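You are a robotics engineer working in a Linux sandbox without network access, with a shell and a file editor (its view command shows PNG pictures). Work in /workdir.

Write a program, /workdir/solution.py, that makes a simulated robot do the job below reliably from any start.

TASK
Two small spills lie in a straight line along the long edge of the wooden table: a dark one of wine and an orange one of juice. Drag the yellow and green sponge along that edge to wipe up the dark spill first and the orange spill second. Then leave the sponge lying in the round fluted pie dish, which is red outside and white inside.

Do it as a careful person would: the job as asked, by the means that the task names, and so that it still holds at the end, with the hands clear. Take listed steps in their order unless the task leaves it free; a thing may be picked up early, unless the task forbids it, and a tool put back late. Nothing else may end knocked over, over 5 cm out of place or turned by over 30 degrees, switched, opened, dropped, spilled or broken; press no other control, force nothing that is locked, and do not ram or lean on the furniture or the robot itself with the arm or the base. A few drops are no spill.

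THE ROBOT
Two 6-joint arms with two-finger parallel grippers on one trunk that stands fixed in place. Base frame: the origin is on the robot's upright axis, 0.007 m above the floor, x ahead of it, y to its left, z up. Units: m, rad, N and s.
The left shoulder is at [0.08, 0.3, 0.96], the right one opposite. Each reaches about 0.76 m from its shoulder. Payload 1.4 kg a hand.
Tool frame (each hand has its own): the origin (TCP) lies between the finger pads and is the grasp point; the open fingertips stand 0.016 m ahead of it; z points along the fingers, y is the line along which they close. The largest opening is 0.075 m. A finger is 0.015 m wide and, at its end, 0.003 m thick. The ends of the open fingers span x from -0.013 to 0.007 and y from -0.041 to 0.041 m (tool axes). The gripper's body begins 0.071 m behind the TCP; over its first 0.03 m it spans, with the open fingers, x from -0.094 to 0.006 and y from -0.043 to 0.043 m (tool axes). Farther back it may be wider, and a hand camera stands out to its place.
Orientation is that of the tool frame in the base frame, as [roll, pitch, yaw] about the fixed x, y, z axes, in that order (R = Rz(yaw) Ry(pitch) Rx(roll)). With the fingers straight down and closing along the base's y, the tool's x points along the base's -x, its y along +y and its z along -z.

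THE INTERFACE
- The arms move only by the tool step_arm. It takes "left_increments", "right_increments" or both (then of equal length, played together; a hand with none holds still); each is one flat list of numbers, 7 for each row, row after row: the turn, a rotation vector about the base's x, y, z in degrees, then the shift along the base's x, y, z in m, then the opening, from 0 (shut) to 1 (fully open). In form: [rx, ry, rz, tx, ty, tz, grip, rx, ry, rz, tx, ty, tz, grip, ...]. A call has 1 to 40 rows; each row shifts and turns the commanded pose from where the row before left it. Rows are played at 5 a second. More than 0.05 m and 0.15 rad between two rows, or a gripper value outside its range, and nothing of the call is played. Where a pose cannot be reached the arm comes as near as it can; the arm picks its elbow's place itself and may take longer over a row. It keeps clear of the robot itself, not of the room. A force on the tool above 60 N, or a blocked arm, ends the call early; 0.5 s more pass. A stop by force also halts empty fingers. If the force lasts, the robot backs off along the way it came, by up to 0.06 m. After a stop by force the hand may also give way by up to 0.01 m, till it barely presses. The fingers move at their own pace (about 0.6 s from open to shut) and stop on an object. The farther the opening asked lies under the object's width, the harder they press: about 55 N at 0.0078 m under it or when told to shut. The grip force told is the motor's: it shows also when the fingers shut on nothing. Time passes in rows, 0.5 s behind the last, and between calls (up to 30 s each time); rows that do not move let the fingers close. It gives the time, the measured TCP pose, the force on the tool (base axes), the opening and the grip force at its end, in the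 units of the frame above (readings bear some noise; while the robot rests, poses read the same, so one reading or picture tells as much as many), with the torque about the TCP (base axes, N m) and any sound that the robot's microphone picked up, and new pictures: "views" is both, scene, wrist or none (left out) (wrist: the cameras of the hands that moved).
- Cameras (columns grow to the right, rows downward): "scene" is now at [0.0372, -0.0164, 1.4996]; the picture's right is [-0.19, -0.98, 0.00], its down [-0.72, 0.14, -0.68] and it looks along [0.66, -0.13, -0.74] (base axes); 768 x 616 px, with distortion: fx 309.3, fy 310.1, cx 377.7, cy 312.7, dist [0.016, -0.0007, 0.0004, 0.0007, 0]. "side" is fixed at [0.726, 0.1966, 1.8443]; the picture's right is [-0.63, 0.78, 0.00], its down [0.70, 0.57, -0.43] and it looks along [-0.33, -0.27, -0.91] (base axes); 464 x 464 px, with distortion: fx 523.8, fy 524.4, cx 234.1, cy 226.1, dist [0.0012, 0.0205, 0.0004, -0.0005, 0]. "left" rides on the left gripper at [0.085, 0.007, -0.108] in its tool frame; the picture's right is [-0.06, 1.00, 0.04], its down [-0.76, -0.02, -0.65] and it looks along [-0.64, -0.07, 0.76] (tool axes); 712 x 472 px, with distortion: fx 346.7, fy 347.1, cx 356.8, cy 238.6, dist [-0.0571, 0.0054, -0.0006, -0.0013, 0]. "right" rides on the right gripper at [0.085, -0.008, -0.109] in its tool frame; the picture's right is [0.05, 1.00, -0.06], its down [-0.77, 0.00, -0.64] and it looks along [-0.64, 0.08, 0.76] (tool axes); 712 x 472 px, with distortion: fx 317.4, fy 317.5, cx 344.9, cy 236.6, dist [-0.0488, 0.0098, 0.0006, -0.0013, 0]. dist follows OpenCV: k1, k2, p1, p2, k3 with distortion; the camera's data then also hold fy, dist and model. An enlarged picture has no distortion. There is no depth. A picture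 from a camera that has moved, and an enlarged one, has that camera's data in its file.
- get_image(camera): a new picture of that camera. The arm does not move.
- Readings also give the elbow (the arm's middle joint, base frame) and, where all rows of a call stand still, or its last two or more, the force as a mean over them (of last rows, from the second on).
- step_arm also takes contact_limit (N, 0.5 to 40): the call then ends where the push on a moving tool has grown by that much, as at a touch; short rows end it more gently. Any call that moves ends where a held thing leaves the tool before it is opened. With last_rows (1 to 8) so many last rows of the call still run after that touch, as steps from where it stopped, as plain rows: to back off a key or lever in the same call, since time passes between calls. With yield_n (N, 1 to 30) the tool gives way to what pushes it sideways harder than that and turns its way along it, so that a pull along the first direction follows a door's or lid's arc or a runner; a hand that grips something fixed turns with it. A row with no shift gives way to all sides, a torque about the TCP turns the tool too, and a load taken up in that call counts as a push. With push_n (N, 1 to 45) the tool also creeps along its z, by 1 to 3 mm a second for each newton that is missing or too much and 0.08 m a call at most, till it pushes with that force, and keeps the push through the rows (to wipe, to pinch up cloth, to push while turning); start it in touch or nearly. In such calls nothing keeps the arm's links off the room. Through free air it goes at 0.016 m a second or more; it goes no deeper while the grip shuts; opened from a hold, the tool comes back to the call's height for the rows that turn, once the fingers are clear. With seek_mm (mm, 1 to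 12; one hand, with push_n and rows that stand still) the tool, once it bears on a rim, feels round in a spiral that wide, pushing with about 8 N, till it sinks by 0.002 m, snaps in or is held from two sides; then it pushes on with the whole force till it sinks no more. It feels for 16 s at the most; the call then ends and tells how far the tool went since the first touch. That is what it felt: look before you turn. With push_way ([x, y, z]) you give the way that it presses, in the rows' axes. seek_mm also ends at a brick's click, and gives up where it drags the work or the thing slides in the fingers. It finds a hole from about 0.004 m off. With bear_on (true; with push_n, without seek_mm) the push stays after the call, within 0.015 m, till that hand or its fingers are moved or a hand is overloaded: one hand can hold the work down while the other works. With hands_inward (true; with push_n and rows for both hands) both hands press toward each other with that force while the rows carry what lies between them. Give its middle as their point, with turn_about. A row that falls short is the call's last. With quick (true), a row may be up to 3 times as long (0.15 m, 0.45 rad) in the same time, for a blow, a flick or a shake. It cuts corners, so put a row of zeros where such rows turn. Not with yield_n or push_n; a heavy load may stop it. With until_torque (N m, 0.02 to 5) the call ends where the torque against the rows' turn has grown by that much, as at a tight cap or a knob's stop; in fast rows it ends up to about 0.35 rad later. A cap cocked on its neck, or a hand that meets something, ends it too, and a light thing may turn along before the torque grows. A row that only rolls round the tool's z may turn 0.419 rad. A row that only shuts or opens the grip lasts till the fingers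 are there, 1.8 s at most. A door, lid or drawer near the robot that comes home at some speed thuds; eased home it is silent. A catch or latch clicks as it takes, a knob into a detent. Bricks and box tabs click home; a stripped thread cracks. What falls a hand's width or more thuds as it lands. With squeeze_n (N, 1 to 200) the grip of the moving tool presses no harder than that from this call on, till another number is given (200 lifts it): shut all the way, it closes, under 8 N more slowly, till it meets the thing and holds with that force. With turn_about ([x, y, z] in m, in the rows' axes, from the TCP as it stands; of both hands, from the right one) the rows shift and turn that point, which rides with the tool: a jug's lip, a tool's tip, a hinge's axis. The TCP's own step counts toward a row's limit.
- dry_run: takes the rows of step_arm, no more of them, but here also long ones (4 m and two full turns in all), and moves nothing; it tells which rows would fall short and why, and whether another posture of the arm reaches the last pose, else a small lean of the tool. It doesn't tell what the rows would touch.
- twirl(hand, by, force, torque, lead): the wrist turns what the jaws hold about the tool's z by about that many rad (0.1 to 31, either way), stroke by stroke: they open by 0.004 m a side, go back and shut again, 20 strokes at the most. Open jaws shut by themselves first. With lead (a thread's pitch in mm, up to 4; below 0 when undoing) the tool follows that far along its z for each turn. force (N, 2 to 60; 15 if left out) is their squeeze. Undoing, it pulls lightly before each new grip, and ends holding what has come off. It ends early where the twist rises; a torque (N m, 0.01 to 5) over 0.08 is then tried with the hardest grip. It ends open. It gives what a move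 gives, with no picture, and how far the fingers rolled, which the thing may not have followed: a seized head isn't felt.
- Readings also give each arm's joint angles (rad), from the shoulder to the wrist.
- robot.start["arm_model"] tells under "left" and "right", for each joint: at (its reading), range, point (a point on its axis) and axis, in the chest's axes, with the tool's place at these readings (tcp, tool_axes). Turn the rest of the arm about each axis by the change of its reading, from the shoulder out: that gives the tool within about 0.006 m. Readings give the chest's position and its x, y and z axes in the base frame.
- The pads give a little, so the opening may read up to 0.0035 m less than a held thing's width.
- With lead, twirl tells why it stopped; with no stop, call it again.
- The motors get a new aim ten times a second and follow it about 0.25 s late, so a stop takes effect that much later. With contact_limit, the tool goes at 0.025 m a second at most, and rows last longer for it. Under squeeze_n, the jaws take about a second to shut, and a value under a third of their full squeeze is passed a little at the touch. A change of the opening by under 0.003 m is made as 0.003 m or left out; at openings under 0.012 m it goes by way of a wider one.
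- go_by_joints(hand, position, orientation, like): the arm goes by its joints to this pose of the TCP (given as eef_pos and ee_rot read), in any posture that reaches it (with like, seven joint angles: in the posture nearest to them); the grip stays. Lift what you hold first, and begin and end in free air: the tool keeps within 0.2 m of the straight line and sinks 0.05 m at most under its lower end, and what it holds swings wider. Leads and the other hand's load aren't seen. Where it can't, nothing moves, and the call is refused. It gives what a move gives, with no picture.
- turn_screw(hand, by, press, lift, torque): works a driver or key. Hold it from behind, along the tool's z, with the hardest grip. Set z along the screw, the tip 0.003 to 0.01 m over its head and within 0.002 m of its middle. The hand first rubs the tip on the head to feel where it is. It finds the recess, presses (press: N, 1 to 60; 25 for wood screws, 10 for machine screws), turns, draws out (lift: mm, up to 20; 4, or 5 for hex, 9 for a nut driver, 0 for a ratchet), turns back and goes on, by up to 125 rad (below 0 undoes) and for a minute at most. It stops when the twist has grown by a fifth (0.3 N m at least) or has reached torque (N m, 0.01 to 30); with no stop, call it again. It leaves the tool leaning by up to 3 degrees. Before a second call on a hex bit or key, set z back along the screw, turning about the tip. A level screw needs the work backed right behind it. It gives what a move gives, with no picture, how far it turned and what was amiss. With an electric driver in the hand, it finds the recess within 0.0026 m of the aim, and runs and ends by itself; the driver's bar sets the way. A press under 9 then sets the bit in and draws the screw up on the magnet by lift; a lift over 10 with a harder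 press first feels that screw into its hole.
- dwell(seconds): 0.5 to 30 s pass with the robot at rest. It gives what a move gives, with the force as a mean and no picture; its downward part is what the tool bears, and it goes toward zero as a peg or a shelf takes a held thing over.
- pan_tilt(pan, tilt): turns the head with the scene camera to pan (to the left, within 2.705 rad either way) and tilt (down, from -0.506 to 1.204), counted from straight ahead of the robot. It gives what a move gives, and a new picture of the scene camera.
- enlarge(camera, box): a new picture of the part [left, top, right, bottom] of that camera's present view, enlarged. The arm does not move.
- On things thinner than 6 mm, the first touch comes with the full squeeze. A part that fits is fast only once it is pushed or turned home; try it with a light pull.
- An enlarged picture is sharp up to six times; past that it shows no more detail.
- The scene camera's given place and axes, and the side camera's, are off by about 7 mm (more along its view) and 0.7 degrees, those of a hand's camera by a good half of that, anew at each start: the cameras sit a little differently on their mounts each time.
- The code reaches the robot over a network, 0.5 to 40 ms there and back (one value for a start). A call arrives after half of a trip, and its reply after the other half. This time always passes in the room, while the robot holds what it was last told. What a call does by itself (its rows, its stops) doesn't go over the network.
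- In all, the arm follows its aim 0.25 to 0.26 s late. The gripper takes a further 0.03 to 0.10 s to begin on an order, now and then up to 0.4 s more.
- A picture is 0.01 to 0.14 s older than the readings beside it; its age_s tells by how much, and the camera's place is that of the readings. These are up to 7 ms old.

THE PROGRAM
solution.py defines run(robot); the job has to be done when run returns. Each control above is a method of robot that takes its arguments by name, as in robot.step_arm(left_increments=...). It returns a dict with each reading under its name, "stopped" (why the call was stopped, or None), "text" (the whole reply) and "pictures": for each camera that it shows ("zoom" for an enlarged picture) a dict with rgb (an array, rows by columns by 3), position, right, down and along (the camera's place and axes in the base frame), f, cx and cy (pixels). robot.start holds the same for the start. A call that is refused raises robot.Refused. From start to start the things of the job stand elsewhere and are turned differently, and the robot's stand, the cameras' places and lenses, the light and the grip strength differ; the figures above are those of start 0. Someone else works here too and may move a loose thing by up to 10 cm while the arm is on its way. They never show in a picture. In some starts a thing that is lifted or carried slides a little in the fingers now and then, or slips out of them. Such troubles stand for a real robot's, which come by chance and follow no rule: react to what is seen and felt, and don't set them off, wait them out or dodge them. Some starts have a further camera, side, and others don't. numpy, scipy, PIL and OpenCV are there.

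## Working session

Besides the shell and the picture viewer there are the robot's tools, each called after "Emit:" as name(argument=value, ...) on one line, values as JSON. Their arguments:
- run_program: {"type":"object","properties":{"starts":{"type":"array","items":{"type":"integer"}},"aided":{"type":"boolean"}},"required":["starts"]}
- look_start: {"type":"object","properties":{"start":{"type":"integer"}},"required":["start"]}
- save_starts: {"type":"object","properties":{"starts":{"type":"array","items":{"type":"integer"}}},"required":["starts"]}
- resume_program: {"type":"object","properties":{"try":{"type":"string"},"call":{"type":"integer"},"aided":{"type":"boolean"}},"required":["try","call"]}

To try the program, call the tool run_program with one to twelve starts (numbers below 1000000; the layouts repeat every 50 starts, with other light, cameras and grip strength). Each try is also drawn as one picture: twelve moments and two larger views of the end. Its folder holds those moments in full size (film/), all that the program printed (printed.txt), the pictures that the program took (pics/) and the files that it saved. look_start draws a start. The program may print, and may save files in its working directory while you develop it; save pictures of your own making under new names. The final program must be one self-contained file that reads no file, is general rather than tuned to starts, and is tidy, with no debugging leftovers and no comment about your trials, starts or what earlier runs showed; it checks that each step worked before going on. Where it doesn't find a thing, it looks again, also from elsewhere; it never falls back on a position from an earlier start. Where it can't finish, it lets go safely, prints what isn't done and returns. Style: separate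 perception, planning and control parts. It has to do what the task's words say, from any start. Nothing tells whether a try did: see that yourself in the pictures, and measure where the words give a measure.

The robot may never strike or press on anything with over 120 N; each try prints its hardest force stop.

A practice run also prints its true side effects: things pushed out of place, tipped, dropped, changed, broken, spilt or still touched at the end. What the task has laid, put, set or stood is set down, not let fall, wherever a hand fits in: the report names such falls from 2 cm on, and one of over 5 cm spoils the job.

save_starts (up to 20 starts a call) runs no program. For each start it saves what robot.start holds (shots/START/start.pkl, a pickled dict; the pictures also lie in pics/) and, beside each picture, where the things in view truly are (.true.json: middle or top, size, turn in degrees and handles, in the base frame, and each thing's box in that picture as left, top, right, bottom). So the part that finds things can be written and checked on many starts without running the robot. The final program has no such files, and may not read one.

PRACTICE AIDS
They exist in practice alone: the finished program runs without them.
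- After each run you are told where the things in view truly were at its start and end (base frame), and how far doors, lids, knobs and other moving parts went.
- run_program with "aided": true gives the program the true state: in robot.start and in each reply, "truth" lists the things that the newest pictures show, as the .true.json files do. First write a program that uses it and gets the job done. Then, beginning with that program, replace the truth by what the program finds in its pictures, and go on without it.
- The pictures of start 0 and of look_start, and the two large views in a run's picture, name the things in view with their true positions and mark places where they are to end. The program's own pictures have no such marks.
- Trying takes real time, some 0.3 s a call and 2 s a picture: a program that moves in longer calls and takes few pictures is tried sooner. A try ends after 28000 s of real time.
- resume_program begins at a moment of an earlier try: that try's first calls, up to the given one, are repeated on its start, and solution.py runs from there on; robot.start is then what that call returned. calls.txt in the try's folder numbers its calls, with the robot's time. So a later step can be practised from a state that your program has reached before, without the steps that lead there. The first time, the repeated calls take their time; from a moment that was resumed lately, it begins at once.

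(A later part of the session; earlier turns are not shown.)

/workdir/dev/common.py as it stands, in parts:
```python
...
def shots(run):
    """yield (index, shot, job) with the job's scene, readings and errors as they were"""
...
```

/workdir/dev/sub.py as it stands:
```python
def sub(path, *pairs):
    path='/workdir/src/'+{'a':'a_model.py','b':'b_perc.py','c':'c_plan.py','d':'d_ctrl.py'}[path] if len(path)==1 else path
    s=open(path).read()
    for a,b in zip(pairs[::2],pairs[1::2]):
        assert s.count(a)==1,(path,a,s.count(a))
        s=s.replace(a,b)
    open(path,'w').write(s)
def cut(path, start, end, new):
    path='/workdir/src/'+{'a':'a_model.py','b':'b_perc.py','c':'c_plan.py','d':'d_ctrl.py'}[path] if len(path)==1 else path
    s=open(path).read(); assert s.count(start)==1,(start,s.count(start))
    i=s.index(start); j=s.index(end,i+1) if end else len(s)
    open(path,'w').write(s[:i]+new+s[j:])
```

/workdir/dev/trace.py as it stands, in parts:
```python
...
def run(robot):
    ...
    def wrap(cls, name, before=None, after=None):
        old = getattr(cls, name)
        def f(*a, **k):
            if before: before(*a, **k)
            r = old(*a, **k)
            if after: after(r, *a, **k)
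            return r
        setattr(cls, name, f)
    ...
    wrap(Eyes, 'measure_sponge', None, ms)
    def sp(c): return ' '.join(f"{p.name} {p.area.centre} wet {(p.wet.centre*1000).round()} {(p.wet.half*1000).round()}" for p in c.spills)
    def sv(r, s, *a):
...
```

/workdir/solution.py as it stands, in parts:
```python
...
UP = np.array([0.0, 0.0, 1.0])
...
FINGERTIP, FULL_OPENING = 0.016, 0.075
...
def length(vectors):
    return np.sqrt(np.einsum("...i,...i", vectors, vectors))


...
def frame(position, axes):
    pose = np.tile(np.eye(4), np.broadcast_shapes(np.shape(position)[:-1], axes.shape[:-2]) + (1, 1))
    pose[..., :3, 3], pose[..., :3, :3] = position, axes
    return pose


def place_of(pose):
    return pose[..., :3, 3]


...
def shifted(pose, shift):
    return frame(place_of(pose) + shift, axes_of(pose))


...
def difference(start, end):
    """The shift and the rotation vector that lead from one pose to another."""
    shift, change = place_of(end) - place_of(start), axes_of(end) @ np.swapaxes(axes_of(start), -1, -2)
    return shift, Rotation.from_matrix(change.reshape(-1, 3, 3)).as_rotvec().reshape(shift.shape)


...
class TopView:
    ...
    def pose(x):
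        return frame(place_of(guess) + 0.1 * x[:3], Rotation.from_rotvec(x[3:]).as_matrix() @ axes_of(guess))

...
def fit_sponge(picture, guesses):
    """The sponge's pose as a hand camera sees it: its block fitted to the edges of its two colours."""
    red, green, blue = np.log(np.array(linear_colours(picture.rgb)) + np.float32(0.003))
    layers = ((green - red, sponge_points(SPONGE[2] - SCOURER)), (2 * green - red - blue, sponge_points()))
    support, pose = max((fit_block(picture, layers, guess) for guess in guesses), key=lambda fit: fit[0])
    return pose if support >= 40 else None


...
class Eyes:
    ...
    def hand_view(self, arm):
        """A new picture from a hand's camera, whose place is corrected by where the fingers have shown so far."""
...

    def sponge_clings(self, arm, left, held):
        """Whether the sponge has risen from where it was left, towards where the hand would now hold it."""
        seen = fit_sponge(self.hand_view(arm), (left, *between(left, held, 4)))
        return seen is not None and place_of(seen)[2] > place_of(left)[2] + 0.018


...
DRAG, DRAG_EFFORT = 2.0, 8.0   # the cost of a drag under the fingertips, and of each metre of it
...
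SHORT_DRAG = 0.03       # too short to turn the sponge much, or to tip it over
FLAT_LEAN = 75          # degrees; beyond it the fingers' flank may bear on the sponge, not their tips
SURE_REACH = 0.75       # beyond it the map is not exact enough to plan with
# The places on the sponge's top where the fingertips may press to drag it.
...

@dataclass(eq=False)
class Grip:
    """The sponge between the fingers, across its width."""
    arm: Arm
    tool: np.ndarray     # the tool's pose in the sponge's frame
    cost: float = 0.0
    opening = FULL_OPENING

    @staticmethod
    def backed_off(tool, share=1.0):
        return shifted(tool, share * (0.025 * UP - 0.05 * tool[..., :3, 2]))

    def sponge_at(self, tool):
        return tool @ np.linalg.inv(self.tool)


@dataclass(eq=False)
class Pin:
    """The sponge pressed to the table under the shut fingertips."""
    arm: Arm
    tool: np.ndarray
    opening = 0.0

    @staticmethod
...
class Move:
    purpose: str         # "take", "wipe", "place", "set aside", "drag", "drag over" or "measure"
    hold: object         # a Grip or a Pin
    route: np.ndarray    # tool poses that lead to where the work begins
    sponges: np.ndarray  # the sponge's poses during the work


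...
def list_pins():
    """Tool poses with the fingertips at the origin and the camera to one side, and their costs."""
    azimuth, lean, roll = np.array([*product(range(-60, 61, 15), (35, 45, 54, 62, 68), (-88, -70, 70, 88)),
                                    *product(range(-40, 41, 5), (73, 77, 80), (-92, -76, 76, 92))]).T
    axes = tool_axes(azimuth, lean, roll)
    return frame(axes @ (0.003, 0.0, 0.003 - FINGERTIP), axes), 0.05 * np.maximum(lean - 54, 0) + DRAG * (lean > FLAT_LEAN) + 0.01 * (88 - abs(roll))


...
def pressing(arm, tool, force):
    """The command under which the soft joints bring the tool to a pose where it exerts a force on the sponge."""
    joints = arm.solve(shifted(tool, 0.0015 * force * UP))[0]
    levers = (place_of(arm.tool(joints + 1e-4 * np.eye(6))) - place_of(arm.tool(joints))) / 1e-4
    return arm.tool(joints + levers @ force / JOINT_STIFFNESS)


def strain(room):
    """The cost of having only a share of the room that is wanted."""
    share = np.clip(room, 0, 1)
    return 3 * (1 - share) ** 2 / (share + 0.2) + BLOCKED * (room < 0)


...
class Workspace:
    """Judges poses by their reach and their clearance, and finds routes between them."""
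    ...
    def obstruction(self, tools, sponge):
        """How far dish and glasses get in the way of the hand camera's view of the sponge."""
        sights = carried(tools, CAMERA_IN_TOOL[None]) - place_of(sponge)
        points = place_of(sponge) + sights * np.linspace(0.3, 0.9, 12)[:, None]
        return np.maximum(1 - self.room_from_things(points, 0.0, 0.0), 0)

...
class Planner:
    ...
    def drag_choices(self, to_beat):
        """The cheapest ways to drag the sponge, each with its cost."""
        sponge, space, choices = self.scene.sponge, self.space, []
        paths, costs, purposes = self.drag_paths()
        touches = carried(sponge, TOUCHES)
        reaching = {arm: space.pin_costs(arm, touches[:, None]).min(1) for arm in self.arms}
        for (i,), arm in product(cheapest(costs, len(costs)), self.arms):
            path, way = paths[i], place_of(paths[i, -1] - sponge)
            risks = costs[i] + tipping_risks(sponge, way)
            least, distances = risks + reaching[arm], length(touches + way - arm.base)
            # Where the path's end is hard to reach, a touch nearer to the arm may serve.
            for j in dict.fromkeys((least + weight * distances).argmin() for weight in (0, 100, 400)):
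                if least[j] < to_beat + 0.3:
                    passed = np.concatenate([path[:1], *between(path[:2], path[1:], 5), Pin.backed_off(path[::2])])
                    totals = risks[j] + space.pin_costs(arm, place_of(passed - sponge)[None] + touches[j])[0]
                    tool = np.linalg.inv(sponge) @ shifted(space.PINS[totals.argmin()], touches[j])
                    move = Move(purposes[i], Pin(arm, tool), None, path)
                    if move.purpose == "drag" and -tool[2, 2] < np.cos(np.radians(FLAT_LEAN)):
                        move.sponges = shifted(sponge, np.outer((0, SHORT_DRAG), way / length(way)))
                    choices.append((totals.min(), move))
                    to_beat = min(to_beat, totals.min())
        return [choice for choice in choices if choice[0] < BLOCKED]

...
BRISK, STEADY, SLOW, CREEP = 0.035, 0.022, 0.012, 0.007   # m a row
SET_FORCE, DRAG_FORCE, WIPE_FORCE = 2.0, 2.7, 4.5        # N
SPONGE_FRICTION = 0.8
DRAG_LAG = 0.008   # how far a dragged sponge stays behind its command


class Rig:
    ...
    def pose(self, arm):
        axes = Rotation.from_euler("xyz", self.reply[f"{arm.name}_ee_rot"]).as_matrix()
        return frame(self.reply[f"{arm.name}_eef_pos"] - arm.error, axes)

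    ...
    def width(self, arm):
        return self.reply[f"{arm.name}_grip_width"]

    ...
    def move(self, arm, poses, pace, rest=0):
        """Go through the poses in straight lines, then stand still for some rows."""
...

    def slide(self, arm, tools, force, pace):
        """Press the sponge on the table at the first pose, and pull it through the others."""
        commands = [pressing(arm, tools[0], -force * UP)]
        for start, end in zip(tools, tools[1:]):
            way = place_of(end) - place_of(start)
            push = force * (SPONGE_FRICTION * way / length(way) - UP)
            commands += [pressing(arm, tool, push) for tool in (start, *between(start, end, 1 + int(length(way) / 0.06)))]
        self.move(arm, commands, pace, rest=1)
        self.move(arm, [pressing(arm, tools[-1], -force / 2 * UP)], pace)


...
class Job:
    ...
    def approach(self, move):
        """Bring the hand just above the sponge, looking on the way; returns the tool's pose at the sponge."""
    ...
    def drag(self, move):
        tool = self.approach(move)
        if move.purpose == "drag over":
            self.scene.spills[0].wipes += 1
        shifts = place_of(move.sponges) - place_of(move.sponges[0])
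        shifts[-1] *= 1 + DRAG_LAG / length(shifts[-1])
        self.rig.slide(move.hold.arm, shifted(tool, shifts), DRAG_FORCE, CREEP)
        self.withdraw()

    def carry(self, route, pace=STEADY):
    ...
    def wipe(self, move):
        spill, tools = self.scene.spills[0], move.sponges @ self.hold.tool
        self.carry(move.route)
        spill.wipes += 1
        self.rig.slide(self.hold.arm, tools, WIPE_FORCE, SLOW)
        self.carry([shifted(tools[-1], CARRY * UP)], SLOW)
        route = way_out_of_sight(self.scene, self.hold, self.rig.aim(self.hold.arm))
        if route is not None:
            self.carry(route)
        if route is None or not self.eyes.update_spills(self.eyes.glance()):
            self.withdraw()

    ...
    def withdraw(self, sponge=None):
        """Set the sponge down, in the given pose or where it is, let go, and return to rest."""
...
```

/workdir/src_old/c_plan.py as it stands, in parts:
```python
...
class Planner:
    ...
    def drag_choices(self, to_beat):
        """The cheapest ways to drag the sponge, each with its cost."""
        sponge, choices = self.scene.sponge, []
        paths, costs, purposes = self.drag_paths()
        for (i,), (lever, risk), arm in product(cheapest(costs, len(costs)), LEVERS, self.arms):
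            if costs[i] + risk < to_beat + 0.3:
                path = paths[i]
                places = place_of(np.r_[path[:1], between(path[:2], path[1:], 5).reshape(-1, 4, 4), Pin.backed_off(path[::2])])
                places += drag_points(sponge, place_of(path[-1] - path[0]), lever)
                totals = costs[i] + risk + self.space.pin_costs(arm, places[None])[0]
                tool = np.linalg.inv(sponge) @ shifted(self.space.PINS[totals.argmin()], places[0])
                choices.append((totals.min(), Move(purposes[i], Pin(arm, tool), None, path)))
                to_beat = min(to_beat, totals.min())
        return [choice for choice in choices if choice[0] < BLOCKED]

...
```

```bash
cd /workdir/dev && python - <<'EOF'
from sub import *
sub('c', '''FLAT_LEAN = 75          # degrees; beyond it the fingers' flank may bear on the sponge, not their tips
''', '',
'''    return frame(axes @ (0.003, 0.0, 0.003 - FINGERTIP), axes), 0.05 * np.maximum(lean - 54, 0) + DRAG * (lean > FLAT_LEAN) + 0.01 * (88 - abs(roll))''',
'''    # Nearly flat fingers may bear on the sponge with their flank, and turn it.
    costs = np.interp(lean, (54, 68, 80), (0.0, 0.7, 3.3)) + 0.01 * (88 - abs(roll))
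    return frame(axes @ (0.003, 0.0, 0.003 - FINGERTIP), axes), costs''',
'''                    move = Move(purposes[i], Pin(arm, tool), None, path)
                    if move.purpose == "drag" and -tool[2, 2] < np.cos(np.radians(FLAT_LEAN)):
                        move.sponges = shifted(sponge, np.outer((0, SHORT_DRAG), way / length(way)))
                    choices.append((totals.min(), move))
''', '''                    choices.append((totals.min(), Move(purposes[i], Pin(arm, tool), None, path)))
''',
'''@dataclass(eq=False)
class Grip:
    """The sponge between the fingers, across its width."""
    arm: Arm
    tool: np.ndarray     # the tool's pose in the sponge's frame
    cost: float = 0.0
    opening = FULL_OPENING
''', '''@dataclass(eq=False)
class Hold:
    """A way for a hand to move the sponge."""
    arm: Arm
    tool: np.ndarray     # the tool's pose in the sponge's frame
    cost: float = 0.0

    def sponge_at(self, tool):
        return tool @ np.linalg.inv(self.tool)


class Grip(Hold):
    """The sponge between the fingers, across its width."""
    opening = FULL_OPENING
''',
'''
    def sponge_at(self, tool):
        return tool @ np.linalg.inv(self.tool)


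@dataclass(eq=False)
class Pin:
    """The sponge pressed to the table under the shut fingertips."""
    arm: Arm
    tool: np.ndarray
''', '''

class Pin(Hold):
    """The sponge pressed to the table under the shut fingertips."""
''',
'''    hold: object         # a Grip or a Pin
''', '''    hold: Hold
''')
sub('b', '''    def sponge_clings(self''', '''    def sponge_follows(self, arm, expected):
        """Whether a dragged sponge still lies flat under the fingers, turned as it was."""
        seen = fit_sponge(self.hand_view(arm), [expected])
        return seen is not None and length(difference(expected, seen)[1]) < np.radians(13)

    def sponge_clings(self''')
sub('d', '''    def slide(self, arm, tools, force, pace):
        """Press the sponge on the table at the first pose, and pull it through the others."""
        commands = [pressing(arm, tools[0], -force * UP)]
''', '''    def press(self, arm, tool, force, pace):
        self.move(arm, [pressing(arm, tool, -force * UP)], pace)

    def slide(self, arm, tools, force, pace):
        """Pull the sponge, which is pressed on the table at the first pose, through the others."""
        commands = []
''',
'''        self.move(arm, [pressing(arm, tools[-1], -force / 2 * UP)], pace)
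''', '',
'''        tool = self.approach(move)
        if move.purpose == "drag over":
            self.scene.spills[0].wipes += 1
        shifts = place_of(move.sponges) - place_of(move.sponges[0])
        shifts[-1] *= 1 + DRAG_LAG / length(shifts[-1])
        self.rig.slide(move.hold.arm, shifted(tool, shifts), DRAG_FORCE, CREEP)
        self.withdraw()
''', '''        """Pull the sponge bit by bit, and stop if it starts to turn or to tilt."""
        rig, arm, tool = self.rig, move.hold.arm, self.approach(move)
        if move.purpose == "drag over":
            self.scene.spills[0].wipes += 1
        sponge, stops = move.hold.sponge_at(tool), drag_stops(tool, move.sponges)
        rig.press(arm, tool, DRAG_FORCE, CREEP)
        for start, stop in zip(stops, stops[1:]):
            rig.slide(arm, [start, stop], DRAG_FORCE, CREEP)
            expected = shifted(sponge, place_of(rig.pose(arm)) - place_of(tool))
            in_view = Workspace(self.scene).obstruction(stop, expected) < 1
            if in_view and not self.eyes.sponge_follows(arm, expected):
                break
        rig.press(arm, stop, DRAG_FORCE / 2, CREEP)
        self.withdraw()
''',
'''        self.rig.slide(self.hold.arm, tools, WIPE_FORCE, SLOW)
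''', '''        self.rig.press(self.hold.arm, tools[0], WIPE_FORCE, SLOW)
        self.rig.slide(self.hold.arm, tools, WIPE_FORCE, SLOW)
        self.rig.press(self.hold.arm, tools[-1], WIPE_FORCE / 2, SLOW)
''',
'''DRAG_LAG = 0.008   # how far a dragged sponge stays behind its command
''', '')
sub('c', '''def strain(room):''', '''def drag_stops(tool, sponges):
    """The tool's poses along a drag, at most a short drag apart, and ending a little beyond it."""
    shifts = place_of(sponges) - place_of(sponges[0])
    shifts[-1] *= 1 + DRAG_LAG / length(shifts[-1])
    gone = np.r_[0, np.cumsum(length(np.diff(shifts, axis=0)))]
    stops = np.linspace(0, gone[-1], 2 + int(gone[-1] / SHORT_DRAG))
    return shifted(tool, np.transpose([np.interp(stops, gone, part) for part in shifts.T]))


def strain(room):''',
'''SURE_REACH = ''', '''DRAG_LAG = 0.008        # how far a dragged sponge stays behind its command
SURE_REACH = ''')
s=open('trace.py').read()
s=s.replace("    def sp(c):", """    def fs(r, p, g):
        if r is not None and len(g) == 1:
            d, w = difference(g[0], r); print('  follow', (d*1000).round(), np.degrees(w).round(1))
        elif len(g) == 1: print('  follow None')
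        if len(g) == 1: shots[-1]['dragged'] = g[0]
    old_fit = fit_sponge
    def fit2(p, g):
        r = old_fit(p, g); fs(r, p, g); return r
    globals()['fit_sponge'] = fit2
    wrap(Eyes, 'sponge_follows', None, lambda r, *a: r or brief.append('(cut)'))
    def sp(c):""")
open('trace.py','w').write(s)
EOF
cd .. && cat src/*.py dev/trace.py > solution.py && python -c "import solution"
```

```text
(no output)
```

Emit:
run_program(starts=[177,227,68,118,130,124,81,117], aided=true)

```text
start 177: the program ran to its end; ended at 161 s after 92 calls; force stops 0; side effects: none; picture: runs/040_start177/film.png
truly, at the start (base frame, m): sponge middle [0.639, -0.201, 0.919]; pie dish middle [0.649, 0.087, 0.926], turned 159.0 degrees; wine glass middle [0.492, 0.355, 0.955], turned 134.0 degrees; wine glass middle [0.541, -0.26, 0.955], turned 103.0 degrees
truly, at the end (base frame, m): sponge middle [0.64, 0.1, 0.926]; pie dish middle [0.649, 0.087, 0.926], turned 159.0 degrees; wine glass middle [0.492, 0.355, 0.955], turned 134.0 degrees; wine glass middle [0.541, -0.26, 0.955], turned 103.0 degrees
Rpin(-40,73,-92) (cut) Rpin(-45,62,-70) Lgrip42/20 (stop) wipe:wine wipe:juice place

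start 227: the program ran to its end; ended at 277 s after 146 calls; force stops 0; side effects: none; picture: runs/040_start227/film.png
truly, at the start (base frame, m): sponge middle [0.639, -0.201, 0.919]; pie dish middle [0.649, 0.087, 0.926], turned 159.0 degrees; wine glass middle [0.492, 0.355, 0.955], turned 134.0 degrees; wine glass middle [0.541, -0.26, 0.955], turned 103.0 degrees
truly, at the end (base frame, m): sponge middle [0.649, 0.097, 0.926]; pie dish middle [0.649, 0.087, 0.926], turned 159.0 degrees; wine glass middle [0.492, 0.355, 0.955], turned 134.0 degrees; wine glass middle [0.541, -0.26, 0.955], turned 103.0 degrees
Rpin(-45,68,-70) [the hand has no room at the sponge] Rpin(-45,68,-88) [the hand has no free way back] Rpin(-45,68,-88) Rpin(-30,54,-70) Rgrip42/0 [the hand's camera does not show the sponge where it was] Rgrip42/0 [the hand has no room at the sponge] Rgrip42/20 wipe:wine wipe:juice aside Lgrip42/20 place

start 68: the program ran to its end; ended at 340 s after 190 calls; force stops 0; side effects: none; picture: runs/040_start68/film.png
truly, at the start (base frame, m): sponge middle [0.824, -0.159, 0.92]; pie dish middle [0.815, 0.118, 0.928], turned 83.0 degrees; wine glass middle [0.612, 0.353, 0.956], turned 141.0 degrees; wine glass middle [0.738, -0.257, 0.956], turned 136.0 degrees
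truly, at the end (base frame, m): sponge middle [0.772, 0.123, 0.928]; pie dish middle [0.815, 0.118, 0.928], turned 83.0 degrees
measure [the hand's camera does not show the sponge where it was] measure [the sponge lies at the limit of the arms' reach] Rpin(-5,80,-76) [the hand has no room at the sponge] Rpin(-0,80,-76) [the hand has no room at the sponge] Rpin(-5,80,-76) (cut) [the hand has no free way back] Rpin(-5,77,-92) (cut) Rpin(-5,80,-76) (cut) Rpin(-30,80,76) (cut) Rpin(-25,73,92) Rgrip42/20 wipe:wine aside Lgrip42/20 wipe:juice place

start 118: the program ran to its end; ended at 242 s after 140 calls; force stops 0; side effects: none; picture: runs/040_start118/film.png
truly, at the start (base frame, m): sponge middle [0.824, -0.159, 0.92]; pie dish middle [0.815, 0.118, 0.928], turned 83.0 degrees; wine glass middle [0.612, 0.353, 0.956], turned 141.0 degrees; wine glass middle [0.738, -0.257, 0.956], turned 136.0 degrees
truly, at the end (base frame, m): sponge middle [0.773, 0.124, 0.928]; pie dish middle [0.815, 0.118, 0.928], turned 83.0 degrees
measure [the sponge lies at the limit of the arms' reach] Rpin(-5,80,-76) (cut) Rpin(-15,77,92) (cut) Rpin(-0,68,-88) Rgrip42/20 wipe:wine aside Lgrip42/20 (stop) wipe:juice (stop) place

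start 130: the program ran to its end; ended at 625 s after 363 calls; force stops 0; side effects: none; picture: runs/040_start130/film.png
truly, at the start (base frame, m): sponge middle [0.427, 0.121, 0.91]; pie dish middle [0.505, -0.082, 0.916], turned 93.0 degrees; wine glass middle [0.471, 0.321, 0.946], turned -60.0 degrees; wine glass middle [0.64, -0.252, 0.946], turned -68.0 degrees
truly, at the end (base frame, m): sponge middle [0.478, -0.064, 0.917]; pie dish middle [0.505, -0.082, 0.916], turned 93.0 degrees; wine glass middle [0.471, 0.321, 0.946], turned -60.0 degrees
Lgrip-15/0 aside Lgrip25/0 aside Lgrip42/32 wipe:wine aside Lgrip42/20 aside Lpin(-45,54,70) Lpin(-40,73,-92):juice (cut) Lpin(-40,73,-92):juice (cut) Lpin(-30,62,-70) (cut) Lpin(-35,73,-92):juice (cut) Lpin(-30,68,-88) (cut) Lpin(-30,68,-70) (cut) Lpin(-15,73,-76) (cut) Rpin(45,54,-88):juice [the hand has no room at the sponge] Lpin(-40,73,-92):juice (cut) Lpin(-60,62,70) Rpin(15,54,88):juice Lpin(-0,54,-88) Lgrip42/0 place

start 124: the program ran to its end; ended at 570 s after 381 calls; force stops 0; side effects: none; picture: runs/040_start124/film.png
truly, at the start (base frame, m): sponge middle [0.399, 0.057, 0.908]; pie dish middle [0.468, -0.215, 0.915], turned 89.0 degrees; wine glass middle [0.509, 0.204, 0.944], turned -90.0 degrees; wine glass middle [0.627, -0.379, 0.944], turned -83.0 degrees
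truly, at the end (base frame, m): sponge middle [0.705, -0.2, 0.908]; pie dish middle [0.542, -0.186, 0.915], turned 90.0 degrees; wine glass middle [0.509, 0.204, 0.944], turned -90.0 degrees
Rgrip42/0 aside Lpin(-15,54,-88) Lpin(-45,54,70):wine Rpin(45,54,-88) Lpin(-30,54,88) Lpin(-0,54,-88) Rpin(-0,45,88) Rpin(30,45,-88) Rpin(-0,45,88) Rpin(-15,54,70) Rpin(-0,45,70) Rpin(15,45,-88) Rpin(0,45,88) Rpin(-15,45,88) Rpin(-15,45,88) (cut) [the sponge could not be found] [the sponge could not be found] [the sponge could not be found] measure [the sponge lies at the limit of the arms' reach] measure [the sponge lies at the limit of the arms' reach] [the sponge could not be found] [the sponge could not be found] [the sponge could not be found] [the sponge could not be found] [the sponge could not be found] [the sponge could not be found] [the sponge could not be found] GIVE UP

start 81: the program ran to its end; ended at 213 s after 124 calls; force stops 0; side effects: none; picture: runs/040_start81/film.png
truly, at the start (base frame, m): sponge middle [0.384, 0.268, 0.916]; pie dish middle [0.506, -0.031, 0.923], turned -7.0 degrees; wine glass middle [0.44, 0.4, 0.952], turned -47.0 degrees; wine glass middle [0.687, -0.156, 0.952], turned -25.0 degrees
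truly, at the end (base frame, m): sponge middle [0.508, -0.025, 0.923]; pie dish middle [0.506, -0.031, 0.923], turned -7.0 degrees; wine glass middle [0.44, 0.4, 0.952], turned -47.0 degrees
Lgrip25/0 aside Lgrip42/20 wipe:wine aside (reach) Lpin(-30,54,-88) Lpin(-45,62,-88):juice Lgrip42/32 place

start 117: the program ran to its end; ended at 176 s after 102 calls; force stops 0; side effects: none; picture: runs/040_start117/film.png
truly, at the start (base frame, m): sponge middle [0.748, -0.079, 0.911]; pie dish middle [0.666, 0.19, 0.917], turned 164.0 degrees; wine glass middle [0.535, 0.352, 0.948], turned 64.0 degrees; wine glass middle [0.675, -0.191, 0.948], turned 75.0 degrees
truly, at the end (base frame, m): sponge middle [0.626, 0.203, 0.918]; pie dish middle [0.666, 0.19, 0.917], turned 164.0 degrees; wine glass middle [0.535, 0.352, 0.948], turned 64.0 degrees
Rpin(-15,68,88) Rgrip42/0 wipe:wine aside Lgrip42/0 wipe:juice place
```

```bash
cd /workdir && for r in 177 227 68 118 130 124 81 117; do echo "=== $r"; grep -B1 -E "^drag|  follow" runs/040_start$r/log.txt | grep -E "^drag|follow|get_image" | sed -e 's/via.*//' -e 's/get_image \(left\|right\) truth//' | awk '/pic/{printf "%s", $0; next}{print}' | cut -c1-170; done
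```

```text
=== 177
drag Rpin(-40,73,-92) (0.646,-0.189,0.900,6) (0.590,-0.119,0.900,6) (0.534,-0.048,0.900,6) 
  pic7  [0.632, -0.195, 0.922] 3 top 0.947   follow [ 22. -14. -12.] [-2.1 -0.6 -5.3]
  pic8  [0.62, -0.178, 0.931] 15 top 0.974   follow None
drag Rpin(-45,62,-70) (0.645,-0.196,0.900,173) (0.573,-0.135,0.900,173) (0.500,-0.074,0.900,173) 
  pic12  [0.629, -0.201, 0.92] 175 top 0.939   follow [17.  0.  6.] [  3.2 -10.8   1.5]
  pic13  [0.61, -0.184, 0.92] 174 top 0.939   follow [15. -1.  5.] [  3.3 -10.3   1.1]
  pic14  [0.59, -0.165, 0.92] 174 top 0.939   follow [16. -0.  5.] [  3.4 -10.2   1.1]
  pic15  [0.568, -0.146, 0.92] 174 top 0.939   follow [16.  0.  5.] [  4.  -10.3   1.3]
  pic16  [0.548, -0.128, 0.92] 174 top 0.939   follow [16. -0.  5.] [ 4.2 -9.9  1.3]
  pic17  [0.521, -0.105, 0.919] 176 top 0.937   follow [12.  1.  1.] [ 4.3 -5.9  2.6]
  pic18  [0.499, -0.088, 0.919] 177 top 0.937   follow [12.  1. -0.] [ 4.  -5.3  2.2]
=== 227
drag Rpin(-45,68,-70) (0.658,-0.210,0.900,6) (0.584,-0.141,0.900,6) (0.510,-0.072,0.900,6) 
drag Rpin(-45,68,-88) (0.658,-0.210,0.900,6) (0.671,-0.202,0.900,6) (0.684,-0.195,0.900,6) 
  pic10  [0.641, -0.2, 0.919] 5 top 0.935   follow [-2. -5.  1.] [-0.9 -1.8 -2.7]
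  pic11  [0.641, -0.2, 0.919] 5 top 0.935   follow [-3. -3.  4.] [ 0.1 -4.6  1. ]
drag Rpin(-45,68,-88) (0.659,-0.210,0.900,6) (0.667,-0.197,0.900,6) (0.674,-0.184,0.900,6) 
  pic15  [0.648, -0.197, 0.919] 1 top 0.935   follow [  1. -10.  -4.] [-1.1  1.7 -7.6]
  pic16  [0.648, -0.194, 0.919] 0 top 0.938   follow [  5. -13.  -4.] [-2.4 -0.5 -8.4]
drag Rpin(-30,54,-70) (0.666,-0.205,0.900,1) (0.676,-0.195,0.900,1) (0.687,-0.184,0.900,1) 
  pic20  [0.656, -0.185, 0.919] 178 top 0.938   follow [10. -7. 11.] [-0.3 -7.8 -4.7]
  pic21  [0.668, -0.172, 0.919] 177 top 0.938   follow [ 9. -8. 11.] [ 0.3 -7.6 -5.1]
=== 68
drag Rpin(-5,80,-76) (0.835,-0.165,0.900,53) (0.780,-0.109,0.900,53) (0.725,-0.053,0.900,53) 
drag Rpin(-0,80,-76) (0.835,-0.165,0.900,53) (0.705,-0.093,0.900,53) (0.575,-0.022,0.900,53) 
drag Rpin(-5,80,-76) (0.835,-0.165,0.900,53) (0.780,-0.109,0.900,53) (0.725,-0.053,0.900,53) 
  pic19  [0.822, -0.155, 0.923] 54 top 0.947   follow None
drag Rpin(-5,77,-92) (0.835,-0.163,0.900,50) (0.795,-0.108,0.900,50) (0.755,-0.053,0.900,50) 
  pic23  [0.817, -0.152, 0.923] 47 top 0.948   follow [25. -4. -3.] [ -4.5  -9.5 -11. ]
drag Rpin(-5,80,-76) (0.830,-0.161,0.900,45) (0.718,-0.076,0.900,45) (0.605,0.008,0.900,45) 
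  pic27  [0.808, -0.15, 0.927] 47 top 0.956   follow None
drag Rpin(-30,80,76) (0.823,-0.159,0.900,39) (0.699,-0.120,0.900,39) (0.575,-0.082,0.900,39) 
  pic31  [0.801, -0.15, 0.924] 37 top 0.951   follow [29. -4. -1.] [  4.4 -13.8  14.8]
drag Rpin(-25,73,92) (0.811,-0.157,0.900,36) (0.692,-0.149,0.900,36) (0.574,-0.142,0.900,36) 
  pic35  [0.786, -0.152, 0.921] 33 top 0.941   follow [12.  3.  2.] [ 3.5 -6.7 -2.7]
  pic36  [0.759, -0.15, 0.921] 34 top 0.941   follow [11.  4.  2.] [ 3.5 -6.8 -3.2]
  pic37  [0.732, -0.148, 0.921] 33 top 0.941   follow [12.  3.  2.] [ 2.9 -7.2 -3.2]
  pic38  [0.705, -0.146, 0.921] 33 top 0.941   follow [12.  3.  2.] [ 3.  -7.2 -3.5]
  pic39  [0.678, -0.143, 0.921] 33 top 0.941   follow [11.  3.  2.] [ 3.  -6.5 -3.6]
  pic40  [0.652, -0.141, 0.921] 34 top 0.941   follow [12.  3.  2.] [ 2.9 -6.7 -3.6]
  pic41  [0.625, -0.139, 0.921] 34 top 0.941   follow [11.  3.  2.] [ 3.1 -6.7 -2.9]
  pic42  [0.596, -0.137, 0.921] 33 top 0.94   follow [11.  3.  2.] [ 3.2 -6.6 -1.9]
  pic43  [0.569, -0.135, 0.921] 33 top 0.941   follow [11.  3.  2.] [ 3.1 -6.9 -2.3]
=== 118
drag Rpin(-5,80,-76) (0.830,-0.159,0.900,53) (0.791,-0.100,0.900,53) (0.753,-0.041,0.900,53) 
  pic10  [0.82, -0.149, 0.922] 54 top 0.945   follow [33. 18. -7.] [-2.3 -1.4 -3.3]
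  pic11  [0.805, -0.122, 0.926] 57 top 0.956   follow [ 61.   7. -10.] [-11.9  -1.1  25. ]
drag Rpin(-15,77,92) (0.815,-0.128,0.900,45) (0.693,-0.143,0.900,45) (0.572,-0.159,0.900,45) 
  pic15  [0.792, -0.134, 0.921] 44 top 0.941   follow [13. -4. -1.] [ 3.6 -8.1 -1.7]
  pic16  [0.766, -0.141, 0.921] 44 top 0.942   follow None
drag Rpin(-0,68,-88) (0.771,-0.142,0.900,43) (0.671,-0.150,0.900,43) (0.572,-0.159,0.900,43) 
  pic20  [0.749, -0.142, 0.921] 43 top 0.94   follow [9. 8. 2.] [ 4.6 -4.   1.1]
  pic21  [0.72, -0.144, 0.92] 44 top 0.94   follow [12.  6. -2.] [ 0.4 -1.9 -1.2]
  pic22  [0.691, -0.146, 0.92] 44 top 0.94   follow [12.  6. -3.] [ 0.5 -1.9 -1.1]
  pic23  [0.661, -0.149, 0.92] 44 top 0.94   follow [14.  6. -4.] [ 0.2 -1.3 -1.4]
  pic24  [0.631, -0.15, 0.921] 45 top 0.94   follow [13.  7. -3.] [ 1.1 -1.7 -0.3]
  pic25  [0.601, -0.153, 0.921] 45 top 0.94   follow [12.  7. -3.] [ 1.1 -2.2 -0.8]
  pic26  [0.572, -0.155, 0.921] 44 top 0.94   follow [9. 8. 2.] [ 5.1 -3.5  1.9]
=== 130
drag Lpin(-45,54,70) (0.647,0.097,0.900,149) (0.670,0.025,0.900,149) (0.692,-0.048,0.900,149) 
  pic28  [0.671, 0.065, 0.91] 150 top 0.926   follow [ 8.  7. -0.] [2.9 3.3 0.5]
  pic29  [0.68, 0.041, 0.91] 150 top 0.926   follow [8. 8. 0.] [3.  3.2 0.5]
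  pic30  [0.689, 0.015, 0.91] 150 top 0.926   follow [8. 8. 1.] [3.2 3.  0.8]
  pic31  [0.697, -0.009, 0.91] 151 top 0.926   follow [8. 8. 1.] [3.4 2.9 0.9]
  pic32  [0.705, -0.035, 0.91] 151 top 0.926   follow [8. 9. 1.] [3.4 2.8 1.3]
  pic33  [0.714, -0.06, 0.91] 151 top 0.926   follow [8. 8. 1.] [3.2 2.8 1.1]
drag over Lpin(-40,73,-92) (0.707,-0.051,0.900,150) (0.706,-0.050,0.900,150) (0.696,0.064,0.900,150) 
  pic37  [0.722, -0.05, 0.912] 148 top 0.932   follow None
drag over Lpin(-40,73,-92) (0.709,-0.041,0.900,146) (0.709,-0.040,0.900,146) (0.699,0.066,0.900,146) 
  pic41  [0.72, -0.036, 0.911] 143 top 0.931   follow None
drag Lpin(-30,62,-70) (0.708,-0.026,0.900,142) (0.701,-0.039,0.900,142) (0.693,-0.052,0.900,142) 
  pic45  [0.72, -0.044, 0.91] 144 top 0.927   follow None
drag over Lpin(-35,73,-92) (0.713,-0.037,0.900,145) (0.712,-0.036,0.900,145) (0.703,0.066,0.900,145) 
  pic49  [0.729, -0.028, 0.911] 143 top 0.93   follow None
drag Lpin(-30,68,-88) (0.718,-0.020,0.900,140) (0.710,-0.033,0.900,140) (0.703,-0.046,0.900,140) 
  pic53  [0.726, -0.043, 0.91] 141 top 0.926   follow None
drag Lpin(-30,68,-70) (0.717,-0.033,0.900,141) (0.709,-0.046,0.900,141) (0.702,-0.059,0.900,141) 
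  pic57  [0.731, -0.05, 0.91] 142 top 0.928   follow None
drag Lpin(-15,73,-76) (0.725,-0.044,0.900,142) (0.710,-0.040,0.900,142) (0.696,-0.036,0.900,142) 
  pic61  [0.729, -0.052, 0.912] 145 top 0.932   follow None
drag over Rpin(45,54,-88) (0.716,-0.042,0.900,145) (0.715,-0.041,0.900,145) (0.705,0.067,0.900,145) 
drag over Lpin(-40,73,-92) (0.716,-0.042,0.900,145) (0.715,-0.041,0.900,145) (0.705,0.067,0.900,145) 
  pic68  [0.73, -0.034, 0.913] 142 top 0.935   follow None
drag Lpin(-60,62,70) (0.719,-0.025,0.900,140) (0.711,-0.038,0.900,140) (0.704,-0.051,0.900,140) 
  pic72  [0.725, -0.048, 0.91] 144 top 0.929   follow [10. 11.  5.] [3.2 0.1 1.9]
  pic73  [0.718, -0.063, 0.911] 147 top 0.931   follow [14. 12.  5.] [ 3.3 -1.5  3.5]
drag over Rpin(15,54,88) (0.709,-0.054,0.900,148) (0.708,-0.053,0.900,148) (0.698,0.065,0.900,148) 
  pic78  [0.72, -0.038, 0.91] 143 top 0.928   follow [ 5. -0.  5.] [-1.  -1.4 -3.9]
  pic79  [0.718, -0.013, 0.911] 142 top 0.928   follow [6. 0. 5.] [-0.7 -1.8 -4.5]
  pic80  [0.718, 0.013, 0.91] 142 top 0.927   follow [5. 0. 5.] [-0.6 -1.1 -4.6]
  pic81  [0.716, 0.036, 0.91] 143 top 0.928   follow [5. 0. 5.] [-0.6 -1.4 -4.8]
  pic82  [0.714, 0.062, 0.91] 143 top 0.928   follow [ 5. -0.  5.] [-0.7 -1.5 -4.7]
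drag Lpin(-0,54,-88) (0.706,0.071,0.900,142) (0.585,0.106,0.900,142) (0.464,0.142,0.900,142) 
  pic86  [0.703, 0.068, 0.91] 144 top 0.929   follow [11.  0.  5.] [1.6 0.2 2.4]
  pic87  [0.677, 0.078, 0.91] 144 top 0.929   follow [12.  1.  4.] [ 1.6 -0.2  2.2]
  pic88  [0.649, 0.088, 0.91] 145 top 0.929   follow [13.  2.  3.] [ 1.6 -0.9  1.3]
  pic89  [0.621, 0.096, 0.91] 145 top 0.93   follow [14.  4.  3.] [ 2.1 -1.3  1.3]
  pic90  [0.594, 0.104, 0.91] 144 top 0.93   follow [14.  4.  2.] [ 0.9 -0.9  1.2]
  pic91  [0.564, 0.112, 0.91] 145 top 0.929   follow [12.  3.  2.] [ 0.5 -0.4  2.4]
  pic92  [0.537, 0.12, 0.911] 145 top 0.93   follow [12.  2.  3.] [1.4 0.1 1.8]
  pic93  [0.51, 0.128, 0.91] 145 top 0.929   follow [12.  2.  3.] [1.  0.3 1.9]
  pic94  [0.48, 0.137, 0.91] 145 top 0.929   follow [11.  2.  2.] [1.3 0.7 2.1]
=== 124
drag Lpin(-15,54,-88) (0.520,0.001,0.900,1) (0.584,-0.026,0.900,1) (0.647,-0.052,0.900,1) 
  pic13  [0.56, -0.013, 0.908] 0 top 0.925   follow [ 1. -8.  5.] [-0.5 -0.2 -0.1]
  pic14  [0.587, -0.026, 0.908] 180 top 0.925   follow [-1. -9.  5.] [-1.5  0.   0.4]
  pic15  [0.613, -0.038, 0.908] 179 top 0.925   follow [ 2. -7.  4.] [-0.2 -0.8 -1. ]
  pic16  [0.641, -0.049, 0.908] 179 top 0.925   follow [ 1. -8.  5.] [-0.1 -1.3 -0.8]
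  pic17  [0.667, -0.06, 0.908] 179 top 0.925   follow [ 0. -9.  6.] [-0.6 -0.9 -1.6]
drag over Lpin(-45,54,70) (0.657,-0.059,0.900,0) (0.654,-0.056,0.900,0) (0.645,0.062,0.900,0) 
  pic21  [0.668, -0.058, 0.908] 177 top 0.927   follow [  9. -13.   3.] [-1.9 -6.   1.4]
  pic22  [0.667, -0.033, 0.908] 175 top 0.927   follow [ 10. -15.   2.] [-2.  -6.1 -1. ]
  pic23  [0.665, -0.006, 0.908] 175 top 0.927   follow [ 11. -16.   2.] [-2.  -6.5 -0.1]
  pic24  [0.663, 0.02, 0.908] 175 top 0.927   follow [ 11. -15.   2.] [-1.9 -6.2 -0.7]
  pic25  [0.66, 0.046, 0.908] 175 top 0.927   follow [ 11. -15.   2.] [-1.9 -6.4 -0.6]
drag Rpin(45,54,-88) (0.644,0.044,0.900,174) (0.648,0.029,0.900,174) (0.652,0.015,0.900,174) 
  pic29  [0.671, 0.04, 0.908] 177 top 0.924   follow [ 8. -1.  3.] [-1.8  0.3  1.8]
  pic30  [0.68, 0.021, 0.908] 176 top 0.924   follow [11.  2.  2.] [-1.4 -2.6 -0.8]
drag Lpin(-30,54,88) (0.664,0.021,0.900,178) (0.660,0.006,0.900,178) (0.657,-0.008,0.900,178) 
  pic34  [0.684, 0.014, 0.908] 177 top 0.925   follow [11. 12.  4.] [ 2.8 -1.2 -0.4]
  pic35  [0.682, -0.005, 0.908] 176 top 0.925   follow [13. 12.  4.] [ 2.9 -2.5 -1. ]
drag Lpin(-0,54,-88) (0.667,-0.005,0.900,179) (0.657,-0.016,0.900,179) (0.646,-0.026,0.900,179) 
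  pic39  [0.681, -0.006, 0.908] 178 top 0.926   follow [ 8. -0.  7.] [ 0.8 -2.2  0. ]
  pic40  [0.67, -0.022, 0.908] 177 top 0.927   follow [ 8. -2.  8.] [ 0.5 -2.4 -1.4]
drag Rpin(-0,45,88) (0.655,-0.021,0.900,180) (0.670,-0.080,0.900,180) (0.685,-0.139,0.900,180) 
  pic44  [0.677, -0.037, 0.908] 1 top 0.925   follow [1. 8. 7.] [1.6 2.7 0.2]
  pic45  [0.685, -0.063, 0.908] 1 top 0.924   follow [-1.  9.  8.] [1.5 3.3 0.7]
  pic46  [0.692, -0.088, 0.908] 0 top 0.924   follow [1. 8. 6.] [ 1.7  2.5 -0.1]
  pic47  [0.698, -0.113, 0.908] 0 top 0.924   follow [-2. 10.  8.] [2.1 3.2 0. ]
  pic48  [0.705, -0.137, 0.908] 0 top 0.924   follow [-3. 12. 10.] [ 2.7  3.9 -1. ]
drag Rpin(30,45,-88) (0.694,-0.135,0.900,3) (0.707,-0.142,0.900,3) (0.720,-0.150,0.900,3) 
  pic52  [0.722, -0.143, 0.908] 1 top 0.925   follow [ 5.  1. -0.] [-0.7  0.  -1.1]
  pic53  [0.74, -0.152, 0.908] 2 top 0.925   follow [4. 1. 1.] [0.6 1.6 0.2]
drag Rpin(-0,45,88) (0.728,-0.150,0.900,3) (0.721,-0.137,0.900,3) (0.713,-0.124,0.900,3) 
  pic57  [0.74, -0.15, 0.908] 1 top 0.925   follow [ 3. -2.  9.] [-0.2  2.4 -0.4]
  pic58  [0.736, -0.136, 0.908] 178 top 0.927   follow [ 6. -4.  9.] [-0.2  0.7 -2.6]
drag Rpin(-15,54,70) (0.724,-0.133,0.900,178) (0.710,-0.129,0.900,178) (0.695,-0.125,0.900,178) 
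  pic62  [0.732, -0.134, 0.909] 176 top 0.927   follow [15.  0.  4.] [ 1.  -2.8 -0.5]
  pic63  [0.714, -0.128, 0.909] 175 top 0.928   follow [14.  1.  4.] [ 1.  -3.  -1.3]
drag Rpin(-0,45,70) (0.701,-0.125,0.900,175) (0.708,-0.138,0.900,175) (0.716,-0.151,0.900,175) 
  pic67  [0.727, -0.145, 0.908] 176 top 0.924   follow [5. 5. 3.] [0.9 0.3 1.5]
  pic68  [0.737, -0.159, 0.908] 176 top 0.924   follow [3. 7. 3.] [1.3 0.7 1.8]
drag Rpin(15,45,-88) (0.728,-0.157,0.900,179) (0.724,-0.171,0.900,179) (0.720,-0.186,0.900,179) 
  pic72  [0.737, -0.161, 0.908] 177 top 0.926   follow [3. 7. 6.] [1.8 0.7 0.3]
  pic73  [0.735, -0.179, 0.908] 178 top 0.927   follow [5. 7. 6.] [ 2.3 -0.3  0.9]
drag Rpin(0,45,88) (0.727,-0.178,0.900,2) (0.723,-0.193,0.900,2) (0.719,-0.207,0.900,2) 
  pic77  [0.735, -0.185, 0.908] 2 top 0.925   follow [-1. 12.  9.] [ 2.3  2.9 -2.4]
  pic78  [0.732, -0.205, 0.908] 2 top 0.926   follow [ 4. 10.  7.] [ 2.5  0.7 -1.3]
drag Rpin(-15,45,88) (0.726,-0.203,0.900,5) (0.713,-0.195,0.900,5) (0.700,-0.188,0.900,5) 
  pic82  [0.73, -0.204, 0.908] 2 top 0.928   follow [12. -0.  5.] [ 1.4 -1.   0.1]
  pic83  [0.713, -0.196, 0.909] 1 top 0.928   follow [15. -2.  3.] [ 1.3 -2.  -0. ]
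drag Rpin(-15,45,88) (0.714,-0.192,0.900,1) (0.703,-0.203,0.900,1) (0.692,-0.214,0.900,1) 
  pic87  [0.707, -0.199, 0.908] 0 top 0.926   follow [12.  5. -4.] [ 7.8 -7.9  8.7]
=== 81
drag Lpin(-30,54,-88) (0.654,0.174,0.900,167) (0.675,0.100,0.900,167) (0.695,0.026,0.900,167) 
  pic18  [0.655, 0.158, 0.916] 169 top 0.933   follow [2. 4. 4.] [ 2.2 -2.1  2.2]
  pic19  [0.664, 0.131, 0.916] 168 top 0.933   follow [-0.  4.  5.] [ 1.9 -1.6  1.7]
  pic20  [0.673, 0.105, 0.916] 169 top 0.933   follow [2. 4. 4.] [ 1.6 -2.1  1.7]
  pic21  [0.68, 0.081, 0.916] 168 top 0.933   follow [1. 4. 4.] [ 1.5 -1.7  1.8]
  pic22  [0.688, 0.055, 0.916] 169 top 0.933   follow [3. 3. 3.] [ 1.4 -2.3  1.9]
  pic23  [0.696, 0.029, 0.916] 168 top 0.933   follow [3. 3. 3.] [ 1.3 -2.4  1.9]
drag over Lpin(-45,62,-88) (0.704,0.022,0.900,169) (0.700,0.030,0.900,169) (0.687,0.142,0.900,169) 
  pic27  [0.697, 0.041, 0.916] 168 top 0.933   follow [ 7. -5.  5.] [-2.4 -3.  -2. ]
  pic28  [0.696, 0.069, 0.916] 169 top 0.933   follow [ 7. -5.  5.] [-2.1 -3.1 -1.5]
  pic29  [0.693, 0.095, 0.916] 169 top 0.933   follow [ 7. -4.  5.] [-1.7 -3.4 -0.9]
  pic30  [0.691, 0.12, 0.916] 169 top 0.933   follow [ 6. -4.  6.] [-1.3 -3.2 -1. ]
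  pic31  [0.689, 0.147, 0.916] 169 top 0.933   follow [ 5. -3.  6.] [-0.8 -2.6 -0.7]
=== 117
drag Rpin(-15,68,88) (0.755,-0.087,0.900,94) (0.634,-0.089,0.900,94) (0.512,-0.090,0.900,94) 
  pic7  [0.732, -0.08, 0.911] 93 top 0.929   follow [ 8.  4. -5.] [ 5.2 -0.4  0.6]
  pic8  [0.703, -0.082, 0.911] 92 top 0.929   follow [ 8.  3. -5.] [ 5.3 -0.2 -0.1]
  pic9  [0.675, -0.082, 0.911] 92 top 0.929   follow [ 9.  3. -6.] [ 5.6 -1.1  1.1]
  pic10  [0.647, -0.083, 0.911] 93 top 0.929   follow [ 9.  3. -5.] [ 5.1 -0.6  1.1]
  pic11  [0.619, -0.083, 0.911] 92 top 0.929   follow [ 8.  3. -5.] [ 5.  -0.6  0.9]
  pic12  [0.59, -0.083, 0.911] 92 top 0.929   follow [ 9.  3. -5.] [ 5.2 -0.8  0.7]
  pic13  [0.563, -0.083, 0.911] 92 top 0.929   follow [ 9.  3. -5.] [ 4.8 -0.6  0.4]
  pic14  [0.535, -0.083, 0.911] 92 top 0.929   follow [ 8.  3. -5.] [ 4.8 -0.4  0.1]
  pic15  [0.507, -0.083, 0.911] 93 top 0.929   follow [ 8.  3. -5.] [ 4.9 -0.4  0.7]
```

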